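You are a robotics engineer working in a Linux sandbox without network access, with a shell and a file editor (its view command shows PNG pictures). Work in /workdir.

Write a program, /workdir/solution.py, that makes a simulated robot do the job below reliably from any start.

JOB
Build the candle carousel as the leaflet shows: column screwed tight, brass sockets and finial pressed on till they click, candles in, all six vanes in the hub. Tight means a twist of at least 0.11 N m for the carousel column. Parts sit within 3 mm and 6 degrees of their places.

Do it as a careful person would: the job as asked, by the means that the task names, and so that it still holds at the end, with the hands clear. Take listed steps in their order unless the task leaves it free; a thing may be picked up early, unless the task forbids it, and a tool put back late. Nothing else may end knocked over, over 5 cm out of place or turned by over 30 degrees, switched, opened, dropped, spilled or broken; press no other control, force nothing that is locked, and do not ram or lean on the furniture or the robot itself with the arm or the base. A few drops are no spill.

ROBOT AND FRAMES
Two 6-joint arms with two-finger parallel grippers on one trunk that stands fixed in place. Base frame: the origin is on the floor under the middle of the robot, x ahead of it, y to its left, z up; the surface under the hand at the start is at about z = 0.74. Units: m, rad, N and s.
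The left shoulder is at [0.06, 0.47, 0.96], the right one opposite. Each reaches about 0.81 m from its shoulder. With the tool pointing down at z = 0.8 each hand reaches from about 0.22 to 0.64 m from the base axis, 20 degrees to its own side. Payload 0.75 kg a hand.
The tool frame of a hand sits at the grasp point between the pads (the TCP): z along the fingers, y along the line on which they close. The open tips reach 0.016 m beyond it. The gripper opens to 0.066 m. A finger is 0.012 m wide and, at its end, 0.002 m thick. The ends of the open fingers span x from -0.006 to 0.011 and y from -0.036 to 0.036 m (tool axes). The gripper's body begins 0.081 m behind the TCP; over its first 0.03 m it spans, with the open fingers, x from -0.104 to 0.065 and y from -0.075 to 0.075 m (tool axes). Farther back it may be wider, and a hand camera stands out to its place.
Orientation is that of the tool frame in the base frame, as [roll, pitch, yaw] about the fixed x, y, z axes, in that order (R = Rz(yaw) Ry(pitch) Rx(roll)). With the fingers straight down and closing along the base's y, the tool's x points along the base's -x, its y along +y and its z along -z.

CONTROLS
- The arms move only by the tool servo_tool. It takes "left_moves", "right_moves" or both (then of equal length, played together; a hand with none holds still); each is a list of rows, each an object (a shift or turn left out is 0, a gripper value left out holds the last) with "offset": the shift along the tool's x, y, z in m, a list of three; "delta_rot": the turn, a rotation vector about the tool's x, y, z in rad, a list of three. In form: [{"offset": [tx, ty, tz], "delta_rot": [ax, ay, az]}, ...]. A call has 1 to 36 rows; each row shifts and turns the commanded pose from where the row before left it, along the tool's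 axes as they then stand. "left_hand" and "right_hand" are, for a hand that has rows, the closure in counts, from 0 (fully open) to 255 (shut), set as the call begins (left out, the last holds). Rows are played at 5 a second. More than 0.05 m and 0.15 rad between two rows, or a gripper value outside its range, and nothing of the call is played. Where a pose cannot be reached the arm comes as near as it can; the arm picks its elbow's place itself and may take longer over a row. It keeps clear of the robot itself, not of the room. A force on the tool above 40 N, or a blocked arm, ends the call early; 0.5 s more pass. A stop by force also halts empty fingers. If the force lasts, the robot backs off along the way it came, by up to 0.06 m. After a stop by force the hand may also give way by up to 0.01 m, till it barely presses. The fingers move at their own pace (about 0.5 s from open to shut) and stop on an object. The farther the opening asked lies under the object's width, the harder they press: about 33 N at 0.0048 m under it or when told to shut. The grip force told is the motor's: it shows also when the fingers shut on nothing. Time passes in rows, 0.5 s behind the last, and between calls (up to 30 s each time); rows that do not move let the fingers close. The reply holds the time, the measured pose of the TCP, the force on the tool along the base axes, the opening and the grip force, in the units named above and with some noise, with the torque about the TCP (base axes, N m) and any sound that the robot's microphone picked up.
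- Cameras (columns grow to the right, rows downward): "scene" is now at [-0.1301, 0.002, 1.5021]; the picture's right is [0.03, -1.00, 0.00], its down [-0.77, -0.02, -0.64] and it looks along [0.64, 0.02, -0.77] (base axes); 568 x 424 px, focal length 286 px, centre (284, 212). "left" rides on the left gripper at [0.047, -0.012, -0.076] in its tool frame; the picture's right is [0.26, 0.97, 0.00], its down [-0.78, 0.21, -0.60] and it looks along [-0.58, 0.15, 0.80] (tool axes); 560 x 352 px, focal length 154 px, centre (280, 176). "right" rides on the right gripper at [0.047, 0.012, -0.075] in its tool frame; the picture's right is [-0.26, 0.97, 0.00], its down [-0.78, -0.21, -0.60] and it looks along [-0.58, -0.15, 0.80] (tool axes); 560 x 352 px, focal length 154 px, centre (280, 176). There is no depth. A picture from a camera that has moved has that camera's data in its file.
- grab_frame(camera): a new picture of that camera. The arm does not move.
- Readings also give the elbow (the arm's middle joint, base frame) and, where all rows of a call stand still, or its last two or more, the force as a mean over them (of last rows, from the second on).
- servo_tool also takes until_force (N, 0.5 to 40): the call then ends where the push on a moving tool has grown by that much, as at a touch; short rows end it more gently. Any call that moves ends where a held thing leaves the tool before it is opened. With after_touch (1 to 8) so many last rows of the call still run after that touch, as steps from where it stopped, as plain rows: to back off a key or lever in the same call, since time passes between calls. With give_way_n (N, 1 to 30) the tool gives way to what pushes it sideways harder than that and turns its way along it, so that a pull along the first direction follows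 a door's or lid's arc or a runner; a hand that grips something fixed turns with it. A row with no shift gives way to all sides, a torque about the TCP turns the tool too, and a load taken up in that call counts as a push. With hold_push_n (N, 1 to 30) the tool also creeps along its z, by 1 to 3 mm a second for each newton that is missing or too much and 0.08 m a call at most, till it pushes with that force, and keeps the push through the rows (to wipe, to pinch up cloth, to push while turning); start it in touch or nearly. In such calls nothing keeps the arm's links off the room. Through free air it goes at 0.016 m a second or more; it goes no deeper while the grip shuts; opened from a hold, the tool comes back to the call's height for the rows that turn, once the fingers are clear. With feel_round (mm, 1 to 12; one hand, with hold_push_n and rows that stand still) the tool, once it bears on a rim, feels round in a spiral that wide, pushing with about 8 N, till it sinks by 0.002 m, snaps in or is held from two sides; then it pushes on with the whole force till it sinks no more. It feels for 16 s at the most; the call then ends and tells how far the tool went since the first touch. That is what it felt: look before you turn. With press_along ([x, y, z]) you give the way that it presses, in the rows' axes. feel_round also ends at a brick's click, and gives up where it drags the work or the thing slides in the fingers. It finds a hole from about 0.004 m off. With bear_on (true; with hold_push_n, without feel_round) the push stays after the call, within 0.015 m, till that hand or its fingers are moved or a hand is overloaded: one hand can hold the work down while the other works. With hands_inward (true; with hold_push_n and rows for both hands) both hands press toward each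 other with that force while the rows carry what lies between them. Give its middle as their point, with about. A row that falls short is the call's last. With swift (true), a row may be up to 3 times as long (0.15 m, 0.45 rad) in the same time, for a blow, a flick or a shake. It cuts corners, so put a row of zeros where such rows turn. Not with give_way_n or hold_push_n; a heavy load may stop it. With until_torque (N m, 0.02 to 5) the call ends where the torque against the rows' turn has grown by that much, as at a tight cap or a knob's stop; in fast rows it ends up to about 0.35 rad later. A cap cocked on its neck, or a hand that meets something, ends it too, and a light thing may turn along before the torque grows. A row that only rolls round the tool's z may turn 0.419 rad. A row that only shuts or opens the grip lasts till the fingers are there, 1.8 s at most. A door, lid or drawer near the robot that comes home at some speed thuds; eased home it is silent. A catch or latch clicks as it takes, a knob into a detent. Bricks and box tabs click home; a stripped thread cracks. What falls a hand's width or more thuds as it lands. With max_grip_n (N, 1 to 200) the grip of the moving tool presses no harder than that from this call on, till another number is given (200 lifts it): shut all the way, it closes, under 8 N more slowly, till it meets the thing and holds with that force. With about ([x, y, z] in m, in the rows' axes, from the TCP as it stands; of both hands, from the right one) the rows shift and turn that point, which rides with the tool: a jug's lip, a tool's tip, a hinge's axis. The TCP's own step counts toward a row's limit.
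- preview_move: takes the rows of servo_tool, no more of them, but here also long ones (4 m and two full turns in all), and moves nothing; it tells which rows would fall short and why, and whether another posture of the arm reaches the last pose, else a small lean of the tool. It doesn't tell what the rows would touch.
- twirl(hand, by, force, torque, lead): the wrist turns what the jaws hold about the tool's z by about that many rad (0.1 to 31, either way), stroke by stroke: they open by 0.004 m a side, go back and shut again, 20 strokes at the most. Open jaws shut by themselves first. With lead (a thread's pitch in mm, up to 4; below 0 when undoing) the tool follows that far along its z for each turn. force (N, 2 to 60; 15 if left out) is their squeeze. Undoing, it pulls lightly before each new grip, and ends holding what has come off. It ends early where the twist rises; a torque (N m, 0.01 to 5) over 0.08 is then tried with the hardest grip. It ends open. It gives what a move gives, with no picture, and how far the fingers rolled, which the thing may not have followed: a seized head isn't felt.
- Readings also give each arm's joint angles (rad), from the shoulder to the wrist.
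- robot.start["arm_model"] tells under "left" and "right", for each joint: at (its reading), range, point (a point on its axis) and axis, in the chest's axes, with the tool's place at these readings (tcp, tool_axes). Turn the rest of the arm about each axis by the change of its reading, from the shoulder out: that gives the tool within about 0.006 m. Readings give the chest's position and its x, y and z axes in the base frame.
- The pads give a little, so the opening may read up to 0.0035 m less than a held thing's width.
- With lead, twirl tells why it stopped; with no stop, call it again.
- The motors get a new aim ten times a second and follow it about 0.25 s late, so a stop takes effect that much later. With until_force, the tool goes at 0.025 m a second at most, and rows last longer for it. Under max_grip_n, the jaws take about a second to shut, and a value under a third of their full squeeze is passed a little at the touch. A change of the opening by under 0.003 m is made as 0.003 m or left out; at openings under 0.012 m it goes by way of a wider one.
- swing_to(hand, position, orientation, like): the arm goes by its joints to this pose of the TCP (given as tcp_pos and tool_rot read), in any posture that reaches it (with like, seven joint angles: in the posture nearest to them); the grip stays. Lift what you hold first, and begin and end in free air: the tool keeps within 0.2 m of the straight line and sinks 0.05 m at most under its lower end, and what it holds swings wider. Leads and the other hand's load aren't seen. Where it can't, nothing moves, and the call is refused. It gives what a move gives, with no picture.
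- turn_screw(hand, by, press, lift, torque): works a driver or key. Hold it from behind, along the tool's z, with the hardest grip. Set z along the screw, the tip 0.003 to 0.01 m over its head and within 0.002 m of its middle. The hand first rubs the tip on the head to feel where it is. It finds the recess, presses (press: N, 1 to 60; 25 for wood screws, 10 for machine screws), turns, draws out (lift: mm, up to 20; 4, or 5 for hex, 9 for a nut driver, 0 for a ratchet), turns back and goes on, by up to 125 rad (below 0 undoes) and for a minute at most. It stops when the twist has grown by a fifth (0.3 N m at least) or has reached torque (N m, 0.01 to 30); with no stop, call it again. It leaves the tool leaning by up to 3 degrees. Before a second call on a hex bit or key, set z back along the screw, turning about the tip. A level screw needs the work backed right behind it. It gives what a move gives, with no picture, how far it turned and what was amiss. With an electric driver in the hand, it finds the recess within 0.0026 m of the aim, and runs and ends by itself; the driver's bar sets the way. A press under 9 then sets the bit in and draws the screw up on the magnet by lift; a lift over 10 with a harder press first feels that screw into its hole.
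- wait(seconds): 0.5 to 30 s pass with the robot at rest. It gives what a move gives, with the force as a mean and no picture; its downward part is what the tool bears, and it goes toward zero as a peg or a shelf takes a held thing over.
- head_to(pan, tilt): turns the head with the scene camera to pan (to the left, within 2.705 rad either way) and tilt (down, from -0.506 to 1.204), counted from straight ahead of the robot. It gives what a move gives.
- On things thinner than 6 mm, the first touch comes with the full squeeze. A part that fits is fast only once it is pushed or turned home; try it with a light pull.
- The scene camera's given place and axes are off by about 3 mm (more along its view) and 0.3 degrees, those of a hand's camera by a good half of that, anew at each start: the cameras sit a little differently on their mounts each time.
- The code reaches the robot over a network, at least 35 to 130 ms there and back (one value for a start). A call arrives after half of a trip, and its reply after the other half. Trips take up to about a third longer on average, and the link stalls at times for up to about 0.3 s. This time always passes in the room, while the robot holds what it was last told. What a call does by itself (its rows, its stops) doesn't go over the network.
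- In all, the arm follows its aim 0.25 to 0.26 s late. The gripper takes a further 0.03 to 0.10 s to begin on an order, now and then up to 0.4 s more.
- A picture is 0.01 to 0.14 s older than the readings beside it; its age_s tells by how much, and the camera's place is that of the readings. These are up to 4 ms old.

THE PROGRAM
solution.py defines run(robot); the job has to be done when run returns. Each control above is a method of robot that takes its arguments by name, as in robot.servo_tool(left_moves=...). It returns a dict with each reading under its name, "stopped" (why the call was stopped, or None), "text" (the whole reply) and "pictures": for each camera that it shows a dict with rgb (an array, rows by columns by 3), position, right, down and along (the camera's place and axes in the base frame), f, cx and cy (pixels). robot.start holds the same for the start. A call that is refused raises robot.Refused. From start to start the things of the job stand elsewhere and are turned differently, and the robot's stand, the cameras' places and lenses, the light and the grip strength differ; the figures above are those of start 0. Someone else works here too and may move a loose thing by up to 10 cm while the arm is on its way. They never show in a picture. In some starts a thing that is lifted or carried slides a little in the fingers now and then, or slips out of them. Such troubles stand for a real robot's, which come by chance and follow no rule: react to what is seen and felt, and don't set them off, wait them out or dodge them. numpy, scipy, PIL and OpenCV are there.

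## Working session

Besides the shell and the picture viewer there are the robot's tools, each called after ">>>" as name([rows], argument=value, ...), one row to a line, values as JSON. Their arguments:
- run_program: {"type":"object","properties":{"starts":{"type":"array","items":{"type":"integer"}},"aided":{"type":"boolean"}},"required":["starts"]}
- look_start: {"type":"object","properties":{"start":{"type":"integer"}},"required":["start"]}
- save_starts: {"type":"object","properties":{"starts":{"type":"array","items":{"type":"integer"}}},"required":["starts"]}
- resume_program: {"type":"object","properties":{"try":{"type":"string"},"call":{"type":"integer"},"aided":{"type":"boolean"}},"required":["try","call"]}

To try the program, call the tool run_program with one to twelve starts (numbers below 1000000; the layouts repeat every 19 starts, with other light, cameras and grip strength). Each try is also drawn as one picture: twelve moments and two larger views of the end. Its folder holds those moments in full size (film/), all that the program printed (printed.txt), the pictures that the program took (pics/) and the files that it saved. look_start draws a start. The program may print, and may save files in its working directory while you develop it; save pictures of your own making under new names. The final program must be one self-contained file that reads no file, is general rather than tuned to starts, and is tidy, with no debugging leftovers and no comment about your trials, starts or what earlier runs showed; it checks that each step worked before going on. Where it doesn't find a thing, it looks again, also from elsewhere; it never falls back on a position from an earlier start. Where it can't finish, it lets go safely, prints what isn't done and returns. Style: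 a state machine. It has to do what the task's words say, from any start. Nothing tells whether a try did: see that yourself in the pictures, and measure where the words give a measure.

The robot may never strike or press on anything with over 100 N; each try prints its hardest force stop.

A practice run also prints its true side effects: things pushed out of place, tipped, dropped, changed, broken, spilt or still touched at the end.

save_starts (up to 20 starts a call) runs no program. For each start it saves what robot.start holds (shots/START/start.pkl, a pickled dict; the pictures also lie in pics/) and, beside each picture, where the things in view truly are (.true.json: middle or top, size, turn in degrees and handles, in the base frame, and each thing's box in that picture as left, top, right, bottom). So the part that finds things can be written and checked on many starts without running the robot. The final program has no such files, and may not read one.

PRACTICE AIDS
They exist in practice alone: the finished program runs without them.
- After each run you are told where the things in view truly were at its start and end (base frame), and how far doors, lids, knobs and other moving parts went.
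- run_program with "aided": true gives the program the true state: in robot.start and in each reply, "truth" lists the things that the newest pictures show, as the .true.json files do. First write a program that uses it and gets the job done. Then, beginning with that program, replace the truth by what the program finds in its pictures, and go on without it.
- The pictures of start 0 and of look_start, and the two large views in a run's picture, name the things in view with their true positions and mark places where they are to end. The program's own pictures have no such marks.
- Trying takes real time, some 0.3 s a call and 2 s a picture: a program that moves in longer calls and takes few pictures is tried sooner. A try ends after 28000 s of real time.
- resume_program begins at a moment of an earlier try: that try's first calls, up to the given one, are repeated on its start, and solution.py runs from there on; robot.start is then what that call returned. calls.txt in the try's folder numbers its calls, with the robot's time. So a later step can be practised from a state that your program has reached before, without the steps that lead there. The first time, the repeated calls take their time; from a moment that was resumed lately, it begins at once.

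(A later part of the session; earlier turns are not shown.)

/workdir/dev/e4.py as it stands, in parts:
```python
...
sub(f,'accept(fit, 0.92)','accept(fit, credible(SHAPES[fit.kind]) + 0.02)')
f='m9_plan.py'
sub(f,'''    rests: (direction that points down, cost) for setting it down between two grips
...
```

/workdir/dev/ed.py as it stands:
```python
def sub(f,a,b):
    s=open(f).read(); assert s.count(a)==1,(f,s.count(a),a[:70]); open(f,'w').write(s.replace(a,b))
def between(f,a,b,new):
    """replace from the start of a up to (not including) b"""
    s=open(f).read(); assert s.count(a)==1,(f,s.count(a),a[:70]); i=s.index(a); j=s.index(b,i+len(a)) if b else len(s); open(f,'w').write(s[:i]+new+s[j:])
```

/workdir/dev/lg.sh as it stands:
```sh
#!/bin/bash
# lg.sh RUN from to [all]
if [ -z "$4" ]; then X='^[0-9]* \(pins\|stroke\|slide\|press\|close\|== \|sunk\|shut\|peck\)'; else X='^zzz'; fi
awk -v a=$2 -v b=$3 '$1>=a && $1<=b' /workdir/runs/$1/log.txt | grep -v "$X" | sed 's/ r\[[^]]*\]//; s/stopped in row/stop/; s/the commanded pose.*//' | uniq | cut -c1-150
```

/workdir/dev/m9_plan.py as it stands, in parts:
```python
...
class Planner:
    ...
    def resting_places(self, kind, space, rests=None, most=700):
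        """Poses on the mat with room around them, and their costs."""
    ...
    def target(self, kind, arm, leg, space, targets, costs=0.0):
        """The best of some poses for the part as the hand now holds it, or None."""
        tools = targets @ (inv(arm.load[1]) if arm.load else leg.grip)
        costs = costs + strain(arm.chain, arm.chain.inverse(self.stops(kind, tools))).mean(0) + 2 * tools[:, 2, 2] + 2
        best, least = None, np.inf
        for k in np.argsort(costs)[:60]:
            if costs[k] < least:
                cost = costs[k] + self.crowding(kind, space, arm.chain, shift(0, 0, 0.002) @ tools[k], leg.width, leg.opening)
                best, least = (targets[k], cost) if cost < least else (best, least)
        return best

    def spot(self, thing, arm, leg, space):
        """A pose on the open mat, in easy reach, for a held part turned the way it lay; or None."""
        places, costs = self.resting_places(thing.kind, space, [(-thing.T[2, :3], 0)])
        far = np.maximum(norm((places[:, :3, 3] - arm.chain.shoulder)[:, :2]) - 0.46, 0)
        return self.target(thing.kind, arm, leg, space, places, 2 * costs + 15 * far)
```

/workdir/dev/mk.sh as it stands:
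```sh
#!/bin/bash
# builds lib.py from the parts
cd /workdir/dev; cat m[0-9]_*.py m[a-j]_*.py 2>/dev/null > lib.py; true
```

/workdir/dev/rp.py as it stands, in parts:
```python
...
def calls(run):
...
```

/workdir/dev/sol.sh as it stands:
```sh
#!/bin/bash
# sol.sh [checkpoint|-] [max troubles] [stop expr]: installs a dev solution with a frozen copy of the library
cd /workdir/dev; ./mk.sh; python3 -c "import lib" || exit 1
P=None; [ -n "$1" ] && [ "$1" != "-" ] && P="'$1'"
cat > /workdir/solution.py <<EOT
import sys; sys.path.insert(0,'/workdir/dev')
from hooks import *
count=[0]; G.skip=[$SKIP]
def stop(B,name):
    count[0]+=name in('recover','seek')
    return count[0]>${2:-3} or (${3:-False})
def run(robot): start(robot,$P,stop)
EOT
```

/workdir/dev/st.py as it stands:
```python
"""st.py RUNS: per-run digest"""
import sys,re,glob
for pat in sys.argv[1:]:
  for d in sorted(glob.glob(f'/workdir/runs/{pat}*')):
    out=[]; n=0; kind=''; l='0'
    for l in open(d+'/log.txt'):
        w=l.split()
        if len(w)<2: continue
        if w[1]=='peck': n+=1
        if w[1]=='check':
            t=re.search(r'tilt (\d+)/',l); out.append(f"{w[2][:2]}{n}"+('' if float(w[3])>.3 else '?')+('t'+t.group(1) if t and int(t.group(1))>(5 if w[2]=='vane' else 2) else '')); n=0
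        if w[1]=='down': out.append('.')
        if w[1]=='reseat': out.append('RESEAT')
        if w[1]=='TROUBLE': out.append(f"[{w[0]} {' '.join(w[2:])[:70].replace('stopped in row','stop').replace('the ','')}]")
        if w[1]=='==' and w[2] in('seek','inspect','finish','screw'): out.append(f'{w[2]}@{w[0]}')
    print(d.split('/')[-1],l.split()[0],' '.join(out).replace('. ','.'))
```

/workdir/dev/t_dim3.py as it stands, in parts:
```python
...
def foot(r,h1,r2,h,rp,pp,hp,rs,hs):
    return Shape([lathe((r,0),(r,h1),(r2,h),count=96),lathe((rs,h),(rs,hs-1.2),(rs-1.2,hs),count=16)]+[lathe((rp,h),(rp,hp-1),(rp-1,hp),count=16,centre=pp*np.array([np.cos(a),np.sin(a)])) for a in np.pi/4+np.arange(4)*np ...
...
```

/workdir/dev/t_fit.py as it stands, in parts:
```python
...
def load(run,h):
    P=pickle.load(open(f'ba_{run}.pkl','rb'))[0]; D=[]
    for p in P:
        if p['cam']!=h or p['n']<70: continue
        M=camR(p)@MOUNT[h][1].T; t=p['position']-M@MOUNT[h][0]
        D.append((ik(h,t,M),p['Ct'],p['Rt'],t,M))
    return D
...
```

```bash
cd /workdir/dev; python3 - <<'EOF'
from ed import *
sub('m9_plan.py',"for k in np.argsort(costs)[:60]:","for k in np.argsort(costs)[:400]:")
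EOF
./mk.sh; (python3 t_plan.py 027_start0 027_start12 2>&1 | grep ^start | cut -c1-100); cat rec.py; cat > t_end.py <<'EOF'
"""t_end.py RUN: true seating at the end of aided runs"""
import sys,glob,pickle,numpy as np
for pat in sys.argv[1:]:
  for d in sorted(glob.glob(f'/workdir/runs/{pat}*')):
    L=[]
    with open(d+'/calls.pkl','rb') as f:
        while True:
            try: n,k,r=pickle.load(f)
            except Exception: break
            if isinstance(r,dict) and r.get('truth'): L.append(r['truth'])
    if not L: continue
    T=max(L[-14:],key=len); foot=[t for t in T if 'foot' in t['name']]
    if not foot: continue
    c=np.array(foot[0]['centre']); yaw=foot[0]['yaw']; o=[]
    for t in T:
        p=(np.array(t['centre'])-c)*1000; r=np.hypot(*p[:2]); k=t['name'].split()[-1]
        if k in('socket','candle') and r<70:
            a=np.radians((np.degrees(np.arctan2(p[1],p[0]))-yaw)%90-45); o.append(f"{k[:2]}({r-62:.1f},{a*62:.1f},{p[2]:.1f})t{t['tilt']}")
        elif k in('finial','hub','column'): o.append(f"{k[:2]}({r:.1f},{p[2]:.1f})t{t['tilt']}")
        elif k=='vane': o.append(f"v{t['tilt']}")
    print(d[-11:],*sorted(o))
EOF
python3 t_end.py 044 038_start19 038_start27 038_start21 038_start29
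```

```text
start0 33s [-85.  20.] 0.48 31 hu^L va~L1.6! va~L1.7 fi~L2.5 foL coR so>R soL so>R soL so>R soL so>R
start12 49s [ -45. -190.] 0.5 36 so^R so^R fi~R1.8! fi~R1.8! fi~R1.8! fi^R foR co>R coL soR soR so>R

import pickle, time, os, sys
np.set_printoptions(suppress=True, precision=4, linewidth=190)
class Recorder:
    """dev only: counts and logs calls"""
    def __init__(s, robot, n=0):
        s.robot, s.start, s.n, s.Refused = robot, robot.start, n, robot.Refused
        s.f = open('calls.pkl', 'ab'); s.last = robot.start; s.truth = None
        if not n: pickle.dump(('start', {}, robot.start), s.f)
    def __getattr__(s, name):
        def call(**k):
            s.n += 1
            try: r = getattr(s.robot, name)(**k)
            except s.Refused as e:
                print('REFUSED', s.n, name, e); pickle.dump((name, k, e.args), s.f); raise
            if r.get('truth'): s.truth = r['truth']
            light = dict(r); light['pictures'] = {c: {**p, 'rgb': cv2.imencode('.png', np.ascontiguousarray(p['rgb']), [cv2.IMWRITE_PNG_COMPRESSION, 1])[1]} for c, p in r.get('pictures', {}).items()}
            pickle.dump((name, k, light), s.f); s.f.flush()
            if 'left_tcp_pos' in r:
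                s.last = r
                extra = [l for l in r['text'].split('\n') if l and not l.startswith(('left', 'right', 'chest', 'head', 't:', 'stops so'))]
                if extra: print(f'   [{s.n} {name} t={r["t"]}]', ' | '.join(extra))
            return r
        return call
def mm(v): return np.round(np.asarray(v) * 1000, 1)
def deg(v): return np.round(np.degrees(v), 1)
044_start22 ca(-0.1,-1.2,53.0)t0 ca(-0.6,-0.4,53.0)t0 ca(0.3,0.2,53.0)t0 ca(0.8,-0.7,53.0)t0 co(0.0,94.0)t0 hu(0.0,153.0)t0 so(-0.6,-0.4,16.0)t0 so(0.3,0.2,15.0)t0 so(0.8,-0.7,15.0)t0 v2 v2 v2 v2 v2 v2
044_start32 ca(-0.9,0.8,53.0)t0 ca(0.1,0.7,53.0)t0 ca(0.1,0.7,53.0)t0 ca(0.1,0.7,53.0)t0 co(0.0,94.0)t0 hu(1.0,153.0)t0 so(0.1,-0.2,16.0)t0 so(0.1,0.7,15.0)t0 so(0.1,0.7,16.0)t0 v2 v2 v2 v2 v2 v2
044_start35 ca(-0.3,1.0,53.0)t0 ca(-1.1,-0.9,53.0)t0 ca(0.2,-0.3,53.0)t0 ca(0.6,0.6,53.0)t0 co(0.0,94.0)t0 hu(0.0,153.0)t0 so(-0.7,0.1,15.0)t0 so(0.2,-0.3,15.0)t0 so(0.2,-0.3,15.0)t0 v2 v2 v2 v2 v2 v3
044_start40 ca(-0.2,-0.3,53.0)t0 ca(-0.2,-0.3,53.0)t0 ca(-0.2,-0.3,53.0)t0 ca(-0.2,-0.3,53.0)t0 co(0.0,94.0)t0 hu(0.0,153.0)t0 so(-0.2,-0.3,15.0)t0 so(-0.2,-0.3,15.0)t0 so(-0.2,-0.3,15.0)t0 v2 v2 v2 v2 v2 v2
044_start43 ca(-0.4,0.3,53.0)t0 ca(-1.1,-0.4,53.0)t0 ca(0.3,-0.4,53.0)t0 ca(0.3,-0.4,53.0)t0 co(0.0,94.0)t0 hu(0.0,153.0)t0 so(0.3,-0.4,15.0)t0 so(0.3,-0.4,15.0)t0 so(0.3,-0.4,15.0)t0 v2 v2 v2 v2 v2 v2
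044_start48 ca(-0.3,-1.2,53.0)t0 ca(-0.7,0.2,53.0)t0 ca(0.2,-0.3,53.0)t0 ca(0.2,-0.3,53.0)t0 co(0.0,94.0)t0 hu(0.0,153.0)t0 so(-0.3,-1.2,15.0)t0 so(0.2,-0.3,15.0)t0 so(0.2,-0.3,16.0)t0 v2 v2 v2 v2 v2 v2
038_start19 ca(-0.4,0.8,53.0)t0 ca(0.4,0.1,53.0)t0 ca(0.4,0.1,53.0)t0 ca(0.4,0.1,53.0)t0 co(0.0,94.0)t0 hu(1.0,153.0)t0 so(-0.3,-0.6,16.0)t0 so(0.4,0.1,15.0)t0 so(0.4,0.1,16.0)t0 v2 v2 v2 v2 v2 v2
038_start27 ca(-0.2,0.1,53.0)t0 ca(-0.2,0.1,53.0)t0 ca(0.5,0.9,53.0)t0 ca(0.5,0.9,53.0)t0 co(0.0,94.0)t0 hu(0.0,153.0)t0 so(-0.2,0.1,15.0)t0 so(-0.2,0.1,16.0)t0 so(0.5,0.9,15.0)t0 v2 v2 v2 v2 v2 v2
038_start21 ca(0.0,0.2,53.0)t0 ca(0.0,0.2,53.0)t0 ca(0.0,0.2,53.0)t0 ca(0.0,0.2,53.0)t0 co(0.0,94.0)t0 hu(0.0,153.0)t2 so(0.0,0.2,15.0)t0 so(0.0,0.2,15.0)t0 so(0.0,0.2,16.0)t0 v17 v34 v36 v4 v4 v5
038_start29 ca(-0.3,-0.1,53.0)t0 ca(0.2,0.8,53.0)t0 ca(0.6,-0.5,53.0)t0 ca(1.1,0.4,53.0)t0 co(0.0,94.0)t0 hu(0.0,153.0)t2 so(-0.3,-0.1,16.0)t0 so(0.6,-0.5,15.0)t0 so(1.1,0.4,15.0)t0 v169 v3 v3 v31 v4 v4
```

```bash
cd /workdir/dev; python3 - <<'EOF'
from ed import *
sub('m9_plan.py',"self.resting_places(thing.kind, space, [(-thing.T[2, :3], 0)])","self.resting_places(thing.kind, space, [(-thing.T[2, :3], 0)], 3000)")
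EOF
./mk.sh; (python3 t_plan.py 027_start0 027_start12 2>&1 | grep ^start | cut -c1-100); ./sol.sh - 16;  mkdir -p bak/045; cp m[0-9a-j]_*.py bak/045/
```

```text
start0 33s [-85.  20.] 0.48 31 hu^L va~L1.6! va^L1.8 fi~L2.0 foL coR so>R soL so>R soL so>R soL so>R
start12 46s [ -45. -190.] 0.5 35 so^R so^R fi~R1.8! fi~R1.8 foR co>R coL soR soR so>R so>L soR so>R 
```

>>> run_program(starts=[36,37,38,39,42,44,45], aided=true)

```text
start 36: the program ran to its end; ended at 2245 s after 1541 calls; force stops 0; side effects: none; picture: runs/045_start36/film.png
truly, at the start (base frame, m): carousel foot middle [0.503, -0.02, 0.766], turned -90.0 degrees; chime candle middle [0.343, -0.35, 0.79], turned -90.0 degrees; chime candle middle [0.413, -0.35, 0.79], turned -90.0 degrees; chime candle middle [0.483, -0.35, 0.79], turned -90.0 degrees; chime candle middle [0.553, -0.35, 0.79], turned -90.0 degrees; fan hub middle [0.307, -0.16, 0.761], turned 74.0 degrees; fan vane middle [0.346, 0.362, 0.757], turned -62.0 degrees; fan vane middle [0.363, 0.225, 0.764], turned 0.0 degrees; fan vane middle [0.363, 0.15, 0.764], turned 0.0 degrees; fan vane middle [0.518, 0.3, 0.764], turned 0.0 degrees; fan vane middle [0.274, 0.168, 0.749], turned -94.0 degrees; fan vane middle [0.518, 0.15, 0.764], turned 0.0 degrees; carousel column middle [0.376, 0.079, 0.764], turned -39.0 degrees; candle socket middle [0.275, -0.386, 0.754], turned -55.0 degrees; candle socket middle [0.272, 0.042, 0.753], turned -131.0 degrees; candle socket middle [0.64, -0.325, 0.753], turned -108.0 degrees
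truly, at the end (base frame, m): carousel foot middle [0.454, -0.209, 0.766], turned -95.0 degrees; chime candle middle [0.406, -0.249, 0.819], turned 68.0 degrees; chime candle middle [0.501, -0.169, 0.819], turned -123.0 degrees; chime candle middle [0.414, -0.162, 0.819], turned -55.0 degrees; fan hub middle [0.453, -0.209, 0.919], turned 59.0 degrees; fan vane middle [0.419, -0.266, 0.928], turned -121.0 degrees; fan vane middle [0.485, -0.267, 0.928], turned -61.0 degrees; fan vane middle [0.519, -0.21, 0.928], turned -1.0 degrees; fan vane middle [0.387, -0.208, 0.928], turned 179.0 degrees; fan vane middle [0.421, -0.151, 0.928], turned 119.0 degrees; fan vane middle [0.487, -0.152, 0.928], turned 59.0 degrees; carousel column middle [0.454, -0.209, 0.86], turned 71.0 degrees; candle socket middle [0.414, -0.161, 0.782], turned 97.0 degrees; candle socket middle [0.406, -0.249, 0.781], turned 45.0 degrees; candle socket middle [0.501, -0.169, 0.782], turned -62.0 degrees; candle socket middle [0.493, -0.257, 0.781], turned 67.0 degrees
grasp: the hand has met something
The carousel is built.
calls 1541 3070s cpu 269s

start 37: the program ran to its end; ended at 2293 s after 1537 calls; force stops 0; side effects: none; picture: runs/045_start37/film.png
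truly, at the start (base frame, m): carousel foot middle [0.503, 0.08, 0.766], turned -90.0 degrees; chime candle middle [0.343, -0.25, 0.79], turned -90.0 degrees; chime candle middle [0.413, -0.25, 0.79], turned -90.0 degrees; chime candle middle [0.483, -0.25, 0.79], turned -90.0 degrees; chime candle middle [0.553, -0.25, 0.79], turned -90.0 degrees; fan hub middle [0.525, -0.143, 0.761], turned -17.0 degrees; fan vane middle [0.383, 0.484, 0.751], turned -6.0 degrees; fan vane middle [0.363, 0.325, 0.764], turned 0.0 degrees; fan vane middle [0.287, 0.236, 0.751], turned -64.0 degrees; fan vane middle [0.518, 0.4, 0.764], turned 0.0 degrees; fan vane middle [0.518, 0.325, 0.764], turned 0.0 degrees; fan vane middle [0.618, 0.235, 0.751], turned -109.0 degrees; carousel column middle [0.521, 0.217, 0.767], turned 40.0 degrees; candle socket middle [0.521, -0.302, 0.763], turned -47.0 degrees; candle socket middle [0.594, -0.278, 0.763], turned -49.0 degrees; candle socket middle [0.62, -0.181, 0.754], turned 142.0 degrees
truly, at the end (base frame, m): carousel foot middle [0.403, 0.104, 0.766], turned 122.0 degrees; chime candle middle [0.39, 0.044, 0.819], turned -94.0 degrees; chime candle middle [0.463, 0.091, 0.819], turned 33.0 degrees; chime candle middle [0.416, 0.165, 0.819], turned 151.0 degrees; chime candle middle [0.342, 0.118, 0.82], turned -105.0 degrees; fan hub middle [0.403, 0.104, 0.919], turned 124.0 degrees; fan vane middle [0.366, 0.159, 0.928], turned 124.0 degrees; fan vane middle [0.44, 0.049, 0.928], turned -56.0 degrees; fan vane middle [0.337, 0.099, 0.928], turned -176.0 degrees; fan vane middle [0.432, 0.164, 0.928], turned 64.0 degrees; fan vane middle [0.469, 0.109, 0.928], turned 4.0 degrees; fan vane middle [0.374, 0.044, 0.928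], turned -116.0 degrees; carousel column middle [0.403, 0.104, 0.86], turned -115.0 degrees; candle socket middle [0.417, 0.165, 0.781], turned -112.0 degrees; candle socket middle [0.343, 0.118, 0.782], turned -46.0 degrees; candle socket middle [0.389, 0.044, 0.781], turned -84.0 degrees
The carousel is built.
calls 1537 3464s cpu 276s

start 38: the program ran to its end; ended at 2365 s after 1552 calls; force stops 0; side effects: none; picture: runs/045_start38/film.png
truly, at the start (base frame, m): carousel foot middle [0.553, 0.13, 0.766], turned -90.0 degrees; chime candle middle [0.393, -0.2, 0.79], turned -90.0 degrees; chime candle middle [0.463, -0.2, 0.79], turned -90.0 degrees; chime candle middle [0.533, -0.2, 0.79], turned -90.0 degrees; chime candle middle [0.603, -0.2, 0.79], turned -90.0 degrees; fan hub middle [0.371, 0.096, 0.761], turned -13.0 degrees; fan vane middle [0.365, 0.188, 0.753], turned 10.0 degrees; fan vane middle [0.413, 0.375, 0.764], turned 0.0 degrees; fan vane middle [0.413, 0.3, 0.764], turned 0.0 degrees; fan vane middle [0.568, 0.45, 0.764], turned 0.0 degrees; fan vane middle [0.568, 0.375, 0.764], turned 0.0 degrees; fan vane middle [0.568, 0.3, 0.764], turned 0.0 degrees; carousel column middle [0.429, -0.077, 0.765], turned -164.0 degrees; candle socket middle [0.359, -0.102, 0.763], turned -11.0 degrees; candle socket middle [0.314, -0.26, 0.753], turned -86.0 degrees; candle socket middle [0.564, -0.067, 0.763], turned 2.0 degrees
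truly, at the end (base frame, m): carousel foot middle [0.411, 0.153, 0.766], turned 170.0 degrees; chime candle middle [0.447, 0.102, 0.819], turned -77.0 degrees; chime candle middle [0.36, 0.117, 0.819], turned -101.0 degrees; chime candle middle [0.375, 0.204, 0.819], turned 144.0 degrees; fan hub middle [0.41, 0.152, 0.919], turned -12.0 degrees; fan vane middle [0.431, 0.089, 0.928], turned -72.0 degrees; fan vane middle [0.455, 0.202, 0.928], turned 48.0 degrees; fan vane middle [0.475, 0.139, 0.928], turned -12.0 degrees; fan vane middle [0.389, 0.215, 0.928], turned 108.0 degrees; fan vane middle [0.345, 0.166, 0.928], turned 168.0 degrees; fan vane middle [0.366, 0.103, 0.928], turned -132.0 degrees; carousel column middle [0.411, 0.153, 0.86], turned -29.0 degrees; candle socket middle [0.375, 0.203, 0.782], turned 113.0 degrees; candle socket middle [0.461, 0.189, 0.781], turned -127.0 degrees; candle socket middle [0.36, 0.117, 0.781], turned -122.0 degrees; brass finial middle [0.411, 0.153, 0.955], turned 124.0 degrees
The carousel is built.
calls 1552 3435s cpu 233s

start 39: the program ran to its end; ended at 2246 s after 1626 calls; force stops 0; side effects: none; picture: runs/045_start39/film.png
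truly, at the start (base frame, m): carousel foot middle [0.503, -0.02, 0.766], turned -90.0 degrees; chime candle middle [0.343, -0.35, 0.79], turned -90.0 degrees; chime candle middle [0.413, -0.35, 0.79], turned -90.0 degrees; chime candle middle [0.483, -0.35, 0.79], turned -90.0 degrees; chime candle middle [0.553, -0.35, 0.79], turned -90.0 degrees; fan hub middle [0.298, -0.007, 0.761], turned -81.0 degrees; fan vane middle [0.414, 0.435, 0.746], turned 148.0 degrees; fan vane middle [0.363, 0.225, 0.764], turned 0.0 degrees; fan vane middle [0.302, 0.101, 0.753], turned -57.0 degrees; fan vane middle [0.518, 0.3, 0.764], turned 0.0 degrees; fan vane middle [0.518, 0.225, 0.764], turned 0.0 degrees; fan vane middle [0.518, 0.15, 0.764], turned 0.0 degrees; carousel column middle [0.643, -0.175, 0.754], turned 8.0 degrees; candle socket middle [0.62, -0.345, 0.755], turned -114.0 degrees; candle socket middle [0.468, -0.404, 0.763], turned 4.0 degrees; candle socket middle [0.51, -0.156, 0.763], turned -153.0 degrees
truly, at the end (base frame, m): carousel foot middle [0.362, -0.186, 0.766], turned -112.0 degrees; chime candle middle [0.337, -0.129, 0.819], turned -60.0 degrees; chime candle middle [0.305, -0.211, 0.819], turned -34.0 degrees; fan hub middle [0.362, -0.186, 0.919], turned -173.0 degrees; fan vane middle [0.296, -0.194, 0.928], turned -173.0 degrees; fan vane middle [0.428, -0.178, 0.928], turned 7.0 degrees; fan vane middle [0.337, -0.247, 0.928], turned -113.0 degrees; fan vane middle [0.402, -0.239, 0.928], turned -53.0 degrees; fan vane middle [0.322, -0.133, 0.928], turned 127.0 degrees; fan vane middle [0.388, -0.125, 0.928], turned 67.0 degrees; carousel column middle [0.362, -0.186, 0.86], turned -101.0 degrees; candle socket middle [0.305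, -0.211, 0.781], turned -115.0 degrees; candle socket middle [0.337, -0.129, 0.781], turned 35.0 degrees; candle socket middle [0.419, -0.161, 0.782], turned 124.0 degrees; brass finial middle [0.362, -0.186, 0.955], turned 85.0 degrees
The carousel is built.
calls 1626 3328s cpu 236s

start 42: the program ran to its end; ended at 2483 s after 1685 calls; force stops 0; side effects: none; picture: runs/045_start42/film.png
truly, at the start (base frame, m): carousel foot middle [0.603, 0.18, 0.766], turned -90.0 degrees; chime candle middle [0.443, -0.15, 0.79], turned -90.0 degrees; chime candle middle [0.513, -0.15, 0.79], turned -90.0 degrees; chime candle middle [0.583, -0.15, 0.79], turned -90.0 degrees; chime candle middle [0.653, -0.15, 0.79], turned -90.0 degrees; fan hub middle [0.487, -0.209, 0.761], turned 9.0 degrees; fan vane middle [0.443, 0.571, 0.751], turned -159.0 degrees; fan vane middle [0.368, 0.377, 0.749], turned -81.0 degrees; fan vane middle [0.463, 0.35, 0.764], turned 0.0 degrees; fan vane middle [0.645, 0.531, 0.753], turned -116.0 degrees; fan vane middle [0.618, 0.425, 0.764], turned 0.0 degrees; fan vane middle [0.618, 0.35, 0.764], turned 0.0 degrees; carousel column middle [0.375, 0.078, 0.761], turned 87.0 degrees; candle socket middle [0.407, 0.26, 0.763], turned 91.0 degrees; candle socket middle [0.524, 0.046, 0.763], turned -150.0 degrees; candle socket middle [0.657, -0.19, 0.763], turned 141.0 degrees
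truly, at the end (base frame, m): carousel foot middle [0.471, 0.191, 0.766], turned 175.0 degrees; chime candle middle [0.519, 0.23, 0.819], turned 63.0 degrees; chime candle middle [0.423, 0.151, 0.819], turned -124.0 degrees; chime candle middle [0.431, 0.239, 0.819], turned 60.0 degrees; fan hub middle [0.471, 0.191, 0.919], turned 66.0 degrees; fan vane middle [0.405, 0.183, 0.928], turned -174.0 degrees; fan vane middle [0.51, 0.137, 0.928], turned -54.0 degrees; fan vane middle [0.537, 0.197, 0.928], turned 6.0 degrees; fan vane middle [0.432, 0.244, 0.928], turned 126.0 degrees; fan vane middle [0.444, 0.13, 0.928], turned -114.0 degrees; fan vane middle [0.498, 0.251, 0.928], turned 66.0 degrees; carousel column middle [0.471, 0.191, 0.86], turned -11.0 degrees; candle socket middle [0.423, 0.151, 0.781], turned 30.0 degrees; candle socket middle [0.519, 0.23, 0.782], turned -61.0 degrees; brass finial middle [0.471, 0.191, 0.955], turned 89.0 degrees
choose: no way to take a finial
choose: no way to take a finial
choose: no way to take a finial
choose: no way to take a finial
choose: no way to take a finial
The carousel is built.
calls 1685 3439s cpu 336s

start 44: the program ran to its end; ended at 2016 s after 1353 calls; force stops 0; side effects: none; picture: runs/045_start44/film.png
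truly, at the start (base frame, m): carousel foot middle [0.503, -0.09, 0.766], turned -90.0 degrees; chime candle middle [0.343, -0.42, 0.79], turned -90.0 degrees; chime candle middle [0.413, -0.42, 0.79], turned -90.0 degrees; chime candle middle [0.483, -0.42, 0.79], turned -90.0 degrees; chime candle middle [0.553, -0.42, 0.79], turned -90.0 degrees; fan hub middle [0.587, -0.244, 0.761], turned 42.0 degrees; fan vane middle [0.42, 0.387, 0.746], turned 9.0 degrees; fan vane middle [0.363, 0.155, 0.764], turned 0.0 degrees; fan vane middle [0.363, 0.08, 0.764], turned 0.0 degrees; fan vane middle [0.518, 0.23, 0.764], turned 0.0 degrees; fan vane middle [0.518, 0.155, 0.764], turned 0.0 degrees; fan vane middle [0.518, 0.08, 0.764], turned 0.0 degrees; carousel column middle [0.346, -0.043, 0.764], turned 117.0 degrees; candle socket middle [0.335, -0.241, 0.763], turned -124.0 degrees; candle socket middle [0.444, -0.325, 0.763], turned 83.0 degrees; candle socket middle [0.504, -0.213, 0.763], turned -119.0 degrees
truly, at the end (base frame, m): carousel foot middle [0.361, -0.192, 0.766], turned -81.0 degrees; chime candle middle [0.31, -0.156, 0.819], turned -47.0 degrees; chime candle middle [0.325, -0.243, 0.819], turned 89.0 degrees; fan hub middle [0.361, -0.192, 0.919], turned 69.0 degrees; fan vane middle [0.337, -0.254, 0.928], turned -111.0 degrees; fan vane middle [0.32, -0.14, 0.928], turned 129.0 degrees; fan vane middle [0.385, -0.13, 0.928], turned 69.0 degrees; fan vane middle [0.296, -0.202, 0.928], turned -171.0 degrees; fan vane middle [0.403, -0.243, 0.928], turned -51.0 degrees; fan vane middle [0.427, -0.182, 0.928], turned 9.0 degrees; carousel column middle [0.361, -0.192, 0.86], turned 73.0 degrees; candle socket middle [0.311, -0.156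, 0.782], turned 103.0 degrees; candle socket middle [0.325, -0.242, 0.782], turned -24.0 degrees; brass finial middle [0.361, -0.192, 0.955], turned 125.0 degrees
The carousel is built.
calls 1353 3079s cpu 214s

start 45: the program ran to its end; ended at 2807 s after 1927 calls; force stops 0; side effects: none; picture: runs/045_start45/film.png
truly, at the start (base frame, m): carousel foot middle [0.553, 0.03, 0.766], turned -90.0 degrees; chime candle middle [0.393, -0.3, 0.79], turned -90.0 degrees; chime candle middle [0.463, -0.3, 0.79], turned -90.0 degrees; chime candle middle [0.533, -0.3, 0.79], turned -90.0 degrees; chime candle middle [0.603, -0.3, 0.79], turned -90.0 degrees; fan hub middle [0.329, -0.373, 0.757], turned 147.0 degrees; fan vane middle [0.342, 0.387, 0.751], turned 30.0 degrees; fan vane middle [0.478, 0.481, 0.746], turned 14.0 degrees; fan vane middle [0.363, 0.126, 0.753], turned -37.0 degrees; fan vane middle [0.568, 0.35, 0.764], turned 0.0 degrees; fan vane middle [0.731, 0.291, 0.746], turned 140.0 degrees; fan vane middle [0.568, 0.2, 0.764], turned 0.0 degrees; carousel column middle [0.386, 0.017, 0.764], turned -176.0 degrees; candle socket middle [0.669, -0.209, 0.754], turned -70.0 degrees; candle socket middle [0.669, -0.328, 0.754], turned 119.0 degrees; candle socket middle [0.445, -0.118, 0.763], turned -89.0 degrees
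truly, at the end (base frame, m): carousel foot middle [0.412, -0.136, 0.766], turned -138.0 degrees; chime candle middle [0.416, -0.074, 0.819], turned -80.0 degrees; chime candle middle [0.474, -0.139, 0.819], turned -79.0 degrees; chime candle middle [0.35, -0.132, 0.819], turned 98.0 degrees; chime candle middle [0.408, -0.198, 0.819], turned -162.0 degrees; fan hub middle [0.412, -0.136, 0.919], turned -78.0 degrees; fan vane middle [0.349, -0.115, 0.928], turned 162.0 degrees; fan vane middle [0.426, -0.2, 0.928], turned -78.0 degrees; fan vane middle [0.461, -0.091, 0.928], turned 42.0 degrees; fan vane middle [0.475, -0.156, 0.928], turned -18.0 degrees; fan vane middle [0.363, -0.18, 0.928], turned -138.0 degrees; fan vane middle [0.398, -0.071, 0.928], turned 102.0 degrees; carousel column middle [0.412, -0.136, 0.86], turned -2.0 degrees; candle socket middle [0.35, -0.132, 0.781], turned 127.0 degrees; candle socket middle [0.408, -0.198, 0.781], turned -84.0 degrees; candle socket middle [0.416, -0.074, 0.781], turned -57.0 degrees
The carousel is built.
calls 1927 3871s cpu 325s
```

```bash
cd /workdir/dev; python3 st.py 045; grep "JAM\|MISSED\|thud\|leant\|pop" ../runs/045*/log.txt | cut -c8-200; python3 t_end.py 045 | sed 's/ca([^)]*)t0/c/g; s/so([^)]*)t0/s/g'
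```

```text
045_start36 1540 .[109 hand has met something] ...co1 screw@240 ..so1 so1 .so1 so1 ca1 ca1 ca1 ca1 hu2 .va1 .va1 ..va1 .va1 .va2 .va2 .fi1 RESEAT fi0 inspect@1528 finish@1540
045_start37 1536 ...co1 screw@202 so1t9 .so1 .so1 .so1 .ca1 .ca1 .ca1 .ca1 .hu1 va1 va1 .va1 va1 va1 .va3 .fi1 RESEAT fi0 inspect@1523 finish@1536
045_start38 1551 .....co2 screw@267 .so1 .so1 .so1 .so1 .ca3 .ca2 .ca2 .ca1 hu1 va2 va1 va1 va1 va2 va3 .fi1 RESEAT fi0 inspect@1539 finish@1551
045_start39 1625 ...co1 screw@217 so1 so1 so1 .so1 ca1 ca1 ca1 ca1 .hu16 va1 .va1 .va3 .va1 .va1 .va1 .fi6 RESEAT fi0 inspect@1613 finish@1625
045_start42 1684 ..co1 screw@158 .so1 seek@348 .so1 so1 .so1 .ca1 .ca1 .ca1 .ca1 .hu1 va1 va1 va1 va6 ..va2 .va7 [1486 no way to take a finial] inspect@1489 [1501 no way to take a finial] inspect@1504 [1516 no way to take a finial] inspect@1519 [1537 no way to take a finial] inspect@1540 [1552 no way to take a finial] inspect@1555 ..fi1 RESEAT fi0 inspect@1672 finish@1684
045_start44 1352 ..co1 screw@161 so1 so1 so1 so1 ca1 ca1 ca1 ca1 hu2 va1 .va1 va2 .va1 .va1 .va4 ...fi1 RESEAT fi0 inspect@1339 finish@1352
045_start45 1926 ....co1 screw@215 so1 so1 .so1 .so1 ca1 ca1 ca1 ca1 .hu16 .va1 .va1 .va1 .va1 RESEAT va0 .va1 ........va2 .fi1 RESEAT fi0 inspect@1913 finish@1926
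045_start36 c c c c co(0.0,94.0)t0 hu(1.0,153.0)t0 s s s v2 v2 v2 v2 v2 v2
045_start37 c c c c co(0.0,94.0)t0 hu(0.0,153.0)t0 s s s v2 v2 v2 v2 v2 v2
045_start38 c c c c co(0.0,94.0)t0 hu(1.4,153.0)t0 s s s v2 v2 v2 v2 v2 v2
045_start39 c c c c co(0.0,94.0)t0 hu(0.0,153.0)t0 s s s v2 v2 v2 v2 v2 v3
045_start42 c c c c co(0.0,94.0)t0 hu(0.0,153.0)t0 s s s v2 v2 v2 v2 v2 v2
045_start44 c c c c co(0.0,94.0)t0 hu(0.0,153.0)t0 s s s v2 v2 v2 v2 v2 v2
045_start45 c c c c co(0.0,94.0)t0 hu(0.0,153.0)t0 s s s v2 v2 v2 v2 v2 v2
```

```bash
cd /workdir/dev; for r in 39 45; do a=$(grep -m1 "== mount hub" ../runs/045_start$r/log.txt | cut -d' ' -f1); b=$(grep -m1 "== release hub" ../runs/045_start$r/log.txt | cut -d' ' -f1); ./lg.sh 045_start$r $((a-3)) $b all | grep -v "== \(lift\|choose\|grasp\|approach\)\|audit\|close\|shut" | sed 's/ tool .*//; s/ yaw.*//' | cut -c1-110 | awk '/ held /{n++; if(p && n%4) next} {p=/ peck /; print}' | head -52; echo; done
```

```text
775 lift [0.2 -0.4 51.5] [-0.66 -1.33 -3.78]
776 held 0.77 114 d[0.2 -0.1 -0.1] w 46.9 TRUE d[-0.1 7.1 0.6] tilt 0/0
776 == mount hub 1832s
782 held 0.73 115 d[0.1 -0. -0.1] w 46.9 TRUE d[0. 7.9 0.3] tilt 0/0
782 built column 0.7 204 d[-0.6 -0.3 -0.1] TRUE d[1.4 6.9 2.2] tilt 0/0
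788 peck [0. 0.] [0.8 -0.2 -1.6]
793 depth -1.6 [0.6 0. -1.3]
797 peck [-0.2 0.5] [-0.3 0.4 0.9]
800 held 0.7 115 d[0. -0. -0.] w 46.9 TRUE d[1.3 8.2 0.9] tilt 1/0
800 depth 0.9 [0.3 0. -0.6]
804 peck [-1.5 -1. ] [-0.2 -0.9 -0.9]
808 depth -0.9 [0.6 0. -1.3]
812 peck [1.5 1.2] [1.8 2. 1.9]
815 depth 1.9 [-0.1 0.  0.3]
823 peck [-1.8 -0.8] [-1.6 -0.9 -0.6]
826 depth -0.6 [0.1 0. -0.2]
827 == mount hub 1899s
833 held 0.73 114 d[0.3 -0.  4.7] w 46.9 TRUE d[1.1 9. 1.3] tilt 2/1
833 built column 0.69 203 d[-0.  0.1 -0.3] TRUE d[1.5 6.9 2.4] tilt 0/0
839 peck [2.3 0. ] [2.1 0.1 -0.3]
842 depth -0.3 [0.2 0. -0.5]
845 peck [-1.2 1.8] [-1.5 1.7 1.5]
850 depth 1.5 [-0.3 0.  0.8]
860 peck [-1. -3.] [-0.3 -1.5 -1.8]
863 depth -1.8 [0.3 0. -0.7]
865 peck [0.5 2.8] [0.4 3.6 1.7]
868 held 0.69 114 d[0. -0. -0.1] w 46.9 TRUE d[1.1 8.2 1.3] tilt 0/0
868 depth 1.7 [-0.3 0.  0.7]
876 peck [-3. 0.] [-2.9 0.  0.3]
881 depth 0.3 [-0.4 0.  1. ]
882 == mount hub 1971s
888 held 0.74 114 d[0.1 -0. -0.1] w 46.9 TRUE d[0.1 7.6 0.8] tilt 0/0
888 built column 0.64 195 d[0.1 0.1 0.2] TRUE d[1.4 6.8 2. ] tilt 0/0
895 peck [-2.5 -3.3] [-2.3 -2.6 -0.2]
900 depth -0.2 [-0.4 0.  0.8]
905 peck [2.3 -2.3] [2.4 -1.7 -1.4]
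908 held 0.69 114 d[0. -0. -0.] w 46.9 TRUE d[1.2 8. 1.3] tilt 1/1
908 depth -1.4 [0.1 0. -0.3]
917 peck [4. 1.5] [3.9 1.5 1. ]
920 depth 1.0 [-0.2 0.  0.6]
926 peck [0. -4.] [0.4 -4.1 -0. ]
929 depth -0.0 [-0.2 0.  0.6]
932 peck [-4.8 -2.3] [-4.4 -1.5 -0. ]
935 depth -0.0 [-0.2 0.  0.5]
936 == mount hub 2040s
936 == set_down hub 2040s
938 held 0.8 114 d[-0. -0. -0.1] w 46.9 TRUE d[2.7 7.8 2.6] tilt 1/0
943 down [-1. -2.1 -1. ]
946 plan hub 0.2 w47.7 R0@[40 -247]t0(0.1) R0(0.0)
952 refit hub [(1.46), (1.46)] d[-0.2 0.2 -0.1]
952 plan hub -0.8 w47.7 R0@[40 -246]t0(-0.9) R0(0.0)
960 lift [0.3 -0.6 52.7] [-1.25 -0.21 -3.75]

768 lift [0.1 -0.2 55.3] [-0.55 -0.02 -5.13]
769 held 0.71 113 d[-0.6 -0.1 0.4] w 46.8 TRUE d[-5.9 -1.7 0.4] tilt 18/18
769 == mount hub 1744s
775 held 0.76 113 d[-0.1 -0.1 0.2] w 46.8 TRUE d[-6.4 -3.9 0.4] tilt 1/0
775 built column 0.63 223 d[1.8 0.8 0.2] TRUE d[-6.6 -3.3 1.7] tilt 0/0
781 peck [0. 0.] [0.7 0.4 -1.1]
787 depth -1.1 [0.4 0. -1. ]
791 peck [-0.5 0.2] [-0.  0.5 -0.9]
796 held 0.75 114 d[-0.1 -0.1 0.1] w 46.8 TRUE d[-5.9 -3.5 1.9] tilt 0/1
796 depth -0.9 [0.8 0. -1.9]
809 peck [0.5 1.8] [0.7 1.2 1.5]
813 depth 1.5 [0.2 0. -0.5]
821 peck [-0.8 -1.5] [-0.9 -1.9 0.4]
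826 depth 0.4 [0.1 0. -0.2]
831 peck [-1.5 0. ] [-1.1 -0.1 -1.6]
834 depth -1.6 [0.7 0. -1.7]
835 == mount hub 1827s
841 held 0.76 114 d[-0. -0.1 0. ] w 46.8 TRUE d[-6.8 -3.9 0.5] tilt 1/0
841 built column 0.63 224 d[0.2 -0.1 0.2] TRUE d[-6.8 -3.3 1.7] tilt 0/0
847 peck [-1. 2.] [-0.7 1.7 0.5]
853 depth 0.5 [0.5 0. -1.2]
856 peck [1.8 -1.8] [1.9 -2.1 1.6]
862 depth 1.6 [-0.1 0.  0.3]
871 peck [-0.5 -2.8] [0.2 -3.  0.3]
875 depth 0.3 [-0.3 0.  0.6]
885 peck [-2.3 -1.5] [-2.6 -1.9 0. ]
889 held 0.76 114 d[-0. -0. -0.] w 46.8 TRUE d[-5.9 -3.7 1.4] tilt 1/1
889 depth 0.0 [-0.3 0.  0.7]
893 peck [-2.5 1. ] [-1.7 0.9 -2.6]
899 depth -2.6 [0.7 0. -1.7]
900 == mount hub 1903s
906 held 0.74 114 d[-0.1 -0. -0. ] w 46.8 TRUE d[-5.9 -3.9 0.9] tilt 1/0
906 built column 0.63 219 d[-0.1 0.3 0.2] TRUE d[-6.6 -3.6 1.7] tilt 0/0
913 peck [1.8 3. ] [2.3 3.5 2.2]
919 depth 2.2 [-0.2 0.  0.4]
922 peck [3.3 1. ] [3. 1.3 0.2]
928 held 0.75 114 d[0. -0. -0.1] w 46.8 TRUE d[-5.9 -4.2 1.3] tilt 0/1
928 depth 0.2 [-0.2 0.  0.6]
938 peck [-1.5 -4.2] [-1.5 -4.2 0.1]
943 depth 0.1 [-0.3 0.  0.7]
952 peck [0.5 -1. ] [1.4 -0.8 -1. ]
955 depth -1.0 [0.1 0. -0.3]
964 peck [-2.8 2.5] [-1.5 1.3 -1.1]
967 depth -1.1 [0.6 0. -1.3]
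968 == mount hub 1984s
968 == set_down hub 1984s
970 held 0.78 114 d[0. -0. -0.2] w 46.8 TRUE d[-6.3 -3.3 0.6] tilt 18/18
975 down [0.6 -0.7 1.5]
978 plan hub 0.4 w47.7 R18@[38 -246]t18(0.3) R0(0.0)
984 refit hub [(1.52), (1.5)] d[0.7 -0.2 -6.6]
984 plan hub 0.2 w47.7 R0@[38 -246]t0(0.1) R0(0.0)
990 refit hub [(1.23), (1.23)] d[0.8 -0.1 -1. ]
```

```bash
cd /workdir/dev; python3 pk.py 045_start45 777 822; python3 pk.py 045_start39 784 813
```

```text
777 [ 2.8  0.7 53.8] dq [ 0.7   0.32  1.4   0.14  1.2  -0.6 ] lag [  0 -45   6   7  -8  -2] [7 5 0]
778 [ 1.8  0.1 46.5] dq [ -1  -2  28   5 -28  -8] lag [ 1 -9 -4  2 -1 -1] [1 0 1]
779 [ 1.9  0.5 45.6] dq [ 0  2  0  0 -2 -1] lag [ 3 -3 -7  0 -4  5] [-1 -2  1]
780 [ 2.6  1.  40.6] dq [ 1 12 -2 -1 -2  1] lag [ 0 -2 -6  1  3 -1] [-1 -1  1]
781 [ 2.4  1.1 40.1] dq [ 0  1  0  2  0 -1] lag [ 0  3 -8 -2  0  1] [-3 -2  3]
782 [ 1.3  1.2 42.5] dq [ 1 -6  2  1  1  0] lag [ -1 -44  -9  -1  -1   0] [ 1  2 -2]
783 [ 1.4  1.2 44.3] dq [ 0 -2 -2  0  2  0] lag [  0 -45  -5   0  -2  -1] [ 2  2 -3]
784 [ 1.1  1.  44.4] dq [ 0 -1  2  0  0  0] lag [  0 -45  -9  -1   0   1] [ 1  1 -3]
785 [ 0.8  1.1 46.8] dq [ 0 -5  0  0  0  0] lag [ -1 -45  -8   0  -1   0] [ 2  2 -2]
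786 [ 0.8  1.1 46.8] dq [0 0 0 0 0 0] lag [ -1 -45  -8   0  -1   0] [ 2  2 -3]
788 [ 1.5  1.1 44.3] dq [ 0  6 -1 -1 -1  5] lag [ 0 -4 -7  2 -6 -1] [-3 -2  0]
789 [ 1.3  2.  45. ] dq [ 2 -1 -1 -1 -2  4] lag [  1 -20  -7   1  -3  -4] [-3 -3 -2]
790 [ 1.7  1.5 39.5] dq [ 0 12 -2 -3  2  0] lag [ 0 -3 -6  2 -2  0] [-1 -2  1]
791 [ 1.8  1.8 39.4] dq [ 0  3 -5  1  5  2] lag [ 0  0 -2 -1 -5 -1] [-5 -5  4]
792 [ 1.8  2.  43.3] dq [ 2 -9  2 -3 -2  3] lag [ -1 -41 -10   2   3  -3] [ 2  2 -1]
793 [ 1.8  2.  43.4] dq [ 0  0  0 -1  0  1] lag [  0 -44  -7   0   0   0] [ 3  3 -1]
794 [ 1.6  1.9 43.9] dq [ 0 -1  0  0  1  0] lag [  0 -46  -7   0  -1   0] [ 2  2 -3]
795 [ 1.6  1.9 43.9] dq [0 0 0 0 0 0] lag [  0 -46  -7   0  -1   0] [ 3  1 -3]
797 [ 4.   3.7 44.6] dq [  0   1  -2  -1 -11   1] lag [  0 -22  -6   6   0  -7] [2 2 0]
798 [ 2.8  4.4 45. ] dq [  0  -1   0   7   3 -10] lag [ 0 -2 -7  1  5  1] [-1  0  1]
799 [ 2.1  3.1 41.7] dq [-2  6  0  1  6 -2] lag [-2 -7 -8 -1  0  1] [-4 -2 -1]
800 [ 2.1  3.  41.4] dq [ 1  0  1 -2 -1  9] lag [ -1 -43  -8   2  -5  -4] [ 1  0 -2]
801 [ 2.1  3.  41.4] dq [0 0 0 0 0 0] lag [ -1 -43  -8   2  -5  -4] [ 1  2 -2]
802 [ 3.6  4.3 44. ] dq [ 1 -4  0  0 -8 -8] lag [  2 -40  -7   0   2   0] [6 4 0]
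803 [ 2.8  2.7 43.6] dq [ 0 -1  1 -3  6  1] lag [  1 -20  -9   2   2   2] [-1  0 -2]
804 [ 3.2  4.3 44. ] dq [ 0  1 -1  6 -4  0] lag [  0 -22  -6   2   0   0] [3 3 1]
805 [ 3.   4.5 44. ] dq [1 0 0 0 0 1] lag [ -1 -21  -8   0   6   0] [ 1  2 -1]
806 [ 3.4  3.9 44. ] dq [-2  1 -1  3  2 -5] lag [  0 -22  -6  -2   5   5] [1 1 0]
807 [ 3.4  3.9 44. ] dq [0 0 0 0 0 0] lag [  0 -22  -6  -2   5   5] [1 2 0]
808 [ 3.4  3.9 44. ] dq [0 0 0 0 0 0] lag [  3 -21  -8   0   7   3] [ 1  1 -1]
809 [ 2.8  3.1 41.1] dq [ 0  6  0 -1  5  2] lag [ 0  3 -6  1 -5 -2] [-2 -2  4]
810 [ 1.9  2.  43.5] dq [ 1 -7  2 -3  4  0] lag [  0 -42  -9   3  -5  -1] [ 1  2 -2]
811 [ 1.9  1.8 45. ] dq [ 0 -3  0  0  0 -2] lag [  0 -42  -8   0  -1   2] [ 3  2 -2]
812 [ 1.9  1.8 45. ] dq [0 0 0 0 0 0] lag [  0 -42  -8   0  -1   2] [ 2  2 -1]
814 [ 0.6 -0.8 44.3] dq [-2  1 -1 -2 14  6] lag [ -3 -22  -6   2  -1  -2] [ 2  2 -1]
815 [ 0.5 -0.8 44.3] dq [0 0 0 0 0 0] lag [  0 -21  -8   0  -6  -4] [ 0  0 -1]
816 [ 0.5 -0.8 44.3] dq [0 0 0 0 0 0] lag [  0 -21  -7   0  -8  -5] [-1 -1 -1]
817 [ 0.5 -0.8 44.4] dq [0 0 0 0 0 0] lag [  0 -21  -8   0  -8  -6] [-1 -1 -1]
818 [ 0.5 -0.8 44.4] dq [0 0 0 0 0 0] lag [  0 -21  -8   0  -8  -6] [-3 -3 -4]
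819 [ 2.2 -0.8 44.6] dq [ 0 -1  1 -4 -7  0] lag [  1 -20  -8   4  -2  -5] [ 0  0 -1]
820 [ 1.1 -1.  44.6] dq [ 0  0 -1  3  6 -7] lag [  0 -22  -7   4  -1   0] [-2 -1 -2]
821 [ 0.9 -0.9 41.2] dq [ 1  7  1 -1 -1  1] lag [-1  3 -8  1  1 -1] [-2 -1  2]
822 [ 0.6 -2.  41.5] dq [-1 -1  0 -1  4 -2] lag [  1 -46  -8   1  -3   2] [ 1  1 -3]
[[ -2.3 -31.7 -13.5  -2.3  -3.   -2. ]
 [  2.3  -2.4  -1.5   2.3   3.    2. ]]
784 [ 0.6 -0.9 53.8] dq [0.74 0.2  1.56 0.   1.39 0.08] lag [  2 -40   3  -1  -8   5] [5 4 0]
785 [ 0.5 -0.9 47.7] dq [  0  -1  22   0 -27   0] lag [ 1 -6 -2 -1 -2  4] [2 2 2]
786 [-0.5  0.  43.4] dq [ 3 11  0  0  1  3] lag [ 2 -5 -7  0 -1  3] [-2 -3 -1]
787 [-0.1  0.  38.8] dq [ 1 11  0 -3 -2 -1] lag [-1  2 -8  2  2  1] [-2 -2  2]
788 [ 0.2 -0.4 38.5] dq [ 0  1  0 -2  0  0] lag [ 0  7 -8  2  0  0] [-3 -5  5]
789 [ 0.4 -0.5 43.4] dq [ -1 -12   0   0   0  -1] lag [  1 -39  -7  -1   0   1] [ 3  2 -1]
790 [ 0.2 -0.7 43.4] dq [0 0 0 0 2 0] lag [  0 -41  -7   0  -2   0] [ 1  1 -3]
791 [ 0.1 -0.5 47.1] dq [  0 -11   2   1  -3   0] lag [  0 -34  -9  -1   2   1] [ 3  3 -1]
792 [ 0.1 -0.5 47.1] dq [0 0 0 0 0 0] lag [  0 -34  -9  -1   2   1] [4 3 0]
794 [ 0.4  1.2 43.1] dq [  3   7   4  -2 -11   8] lag [  2   0 -10   2   5   0] [0 0 2]
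795 [ 0.3  0.1 43.2] dq [ 0  0 -1 -4  5  2] lag [  0 -20  -6   3   2   2] [ 0  0 -1]
796 [-0.5  1.  43. ] dq [ 3  0  1  0 -1  3] lag [  1 -19  -8   0   1   1] [-1 -1 -1]
797 [-0.4  0.6 39.6] dq [-1  8  0  0  1 -1] lag [ 1  4 -7 -1 -1  1] [-1 -2  2]
798 [-0.2  0.3 43.9] dq [  0 -10  -1  -1   2   0] lag [  0 -37  -7   1  -1   0] [ 3  3 -1]
799 [-0.3  0.3 44.2] dq [-1 -1  0  2  1 -1] lag [  1 -36  -7  -1  -2   1] [ 3  3 -1]
801 [-2.5 -0.9 43.9] dq [ 2  0  2 -1  9  2] lag [ -2 -19  -8   1   2  -3] [-1 -1 -2]
802 [-2.1 -1.  43.9] dq [-1  0  0  0 -1 -1] lag [ -3 -19  -8   0  -4  -3] [0 0 0]
803 [-1.5 -0.9 39.4] dq [ 0 11  0 -3 -3  1] lag [ 0  2 -8  2  3 -1] [-2 -2  2]
804 [-0.6 -1.  38.6] dq [-1  4 -3 -1  1 -1] lag [ 1  4 -5  1  0  1] [-2 -4  5]
805 [-0.7 -1.2 42.1] dq [  0 -10   2   0  -1   0] lag [  0 -39  -9   0   1   0] [ 1  1 -3]
806 [-0.5 -1.4 43.7] dq [ 0 -3  0  0  1  0] lag [  0 -39  -7   1  -1   0] [ 2  1 -3]
807 [-0.5 -1.4 43.7] dq [0 0 0 0 0 0] lag [  0 -39  -7   1  -1   0] [ 1  1 -2]
809 [ 0.8  0.6 41.5] dq [  1   5   1   1 -12   0] lag [ 0 -6 -9  4 -6  0] [-2 -2  0]
810 [ 1.9  1.8 42.8] dq [ 0 -2 -2  1 -4  1] lag [  0 -37  -5  -1  -4   2] [ 3  3 -1]
811 [ 1.5  1.7 42.7] dq [ 0 -1  1  1  0  0] lag [  0 -19  -8  -2   5   1] [ 1  0 -1]
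812 [ 1.7  2.2 40.7] dq [ 2  7 -4 -2  2  2] lag [-2  5 -4  2 -2 -2] [-4 -5  6]
813 [ 1.3  2.3 44.3] dq [ 1 -8 -1 -1  2  0] lag [ -1 -38  -7   1  -2   0] [ 3  2 -1]
[[ -2.3 -46.7 -13.5  -2.3  -3.   -2. ]
 [  2.3  -5.6  -1.5   2.3   3.    2. ]]
```

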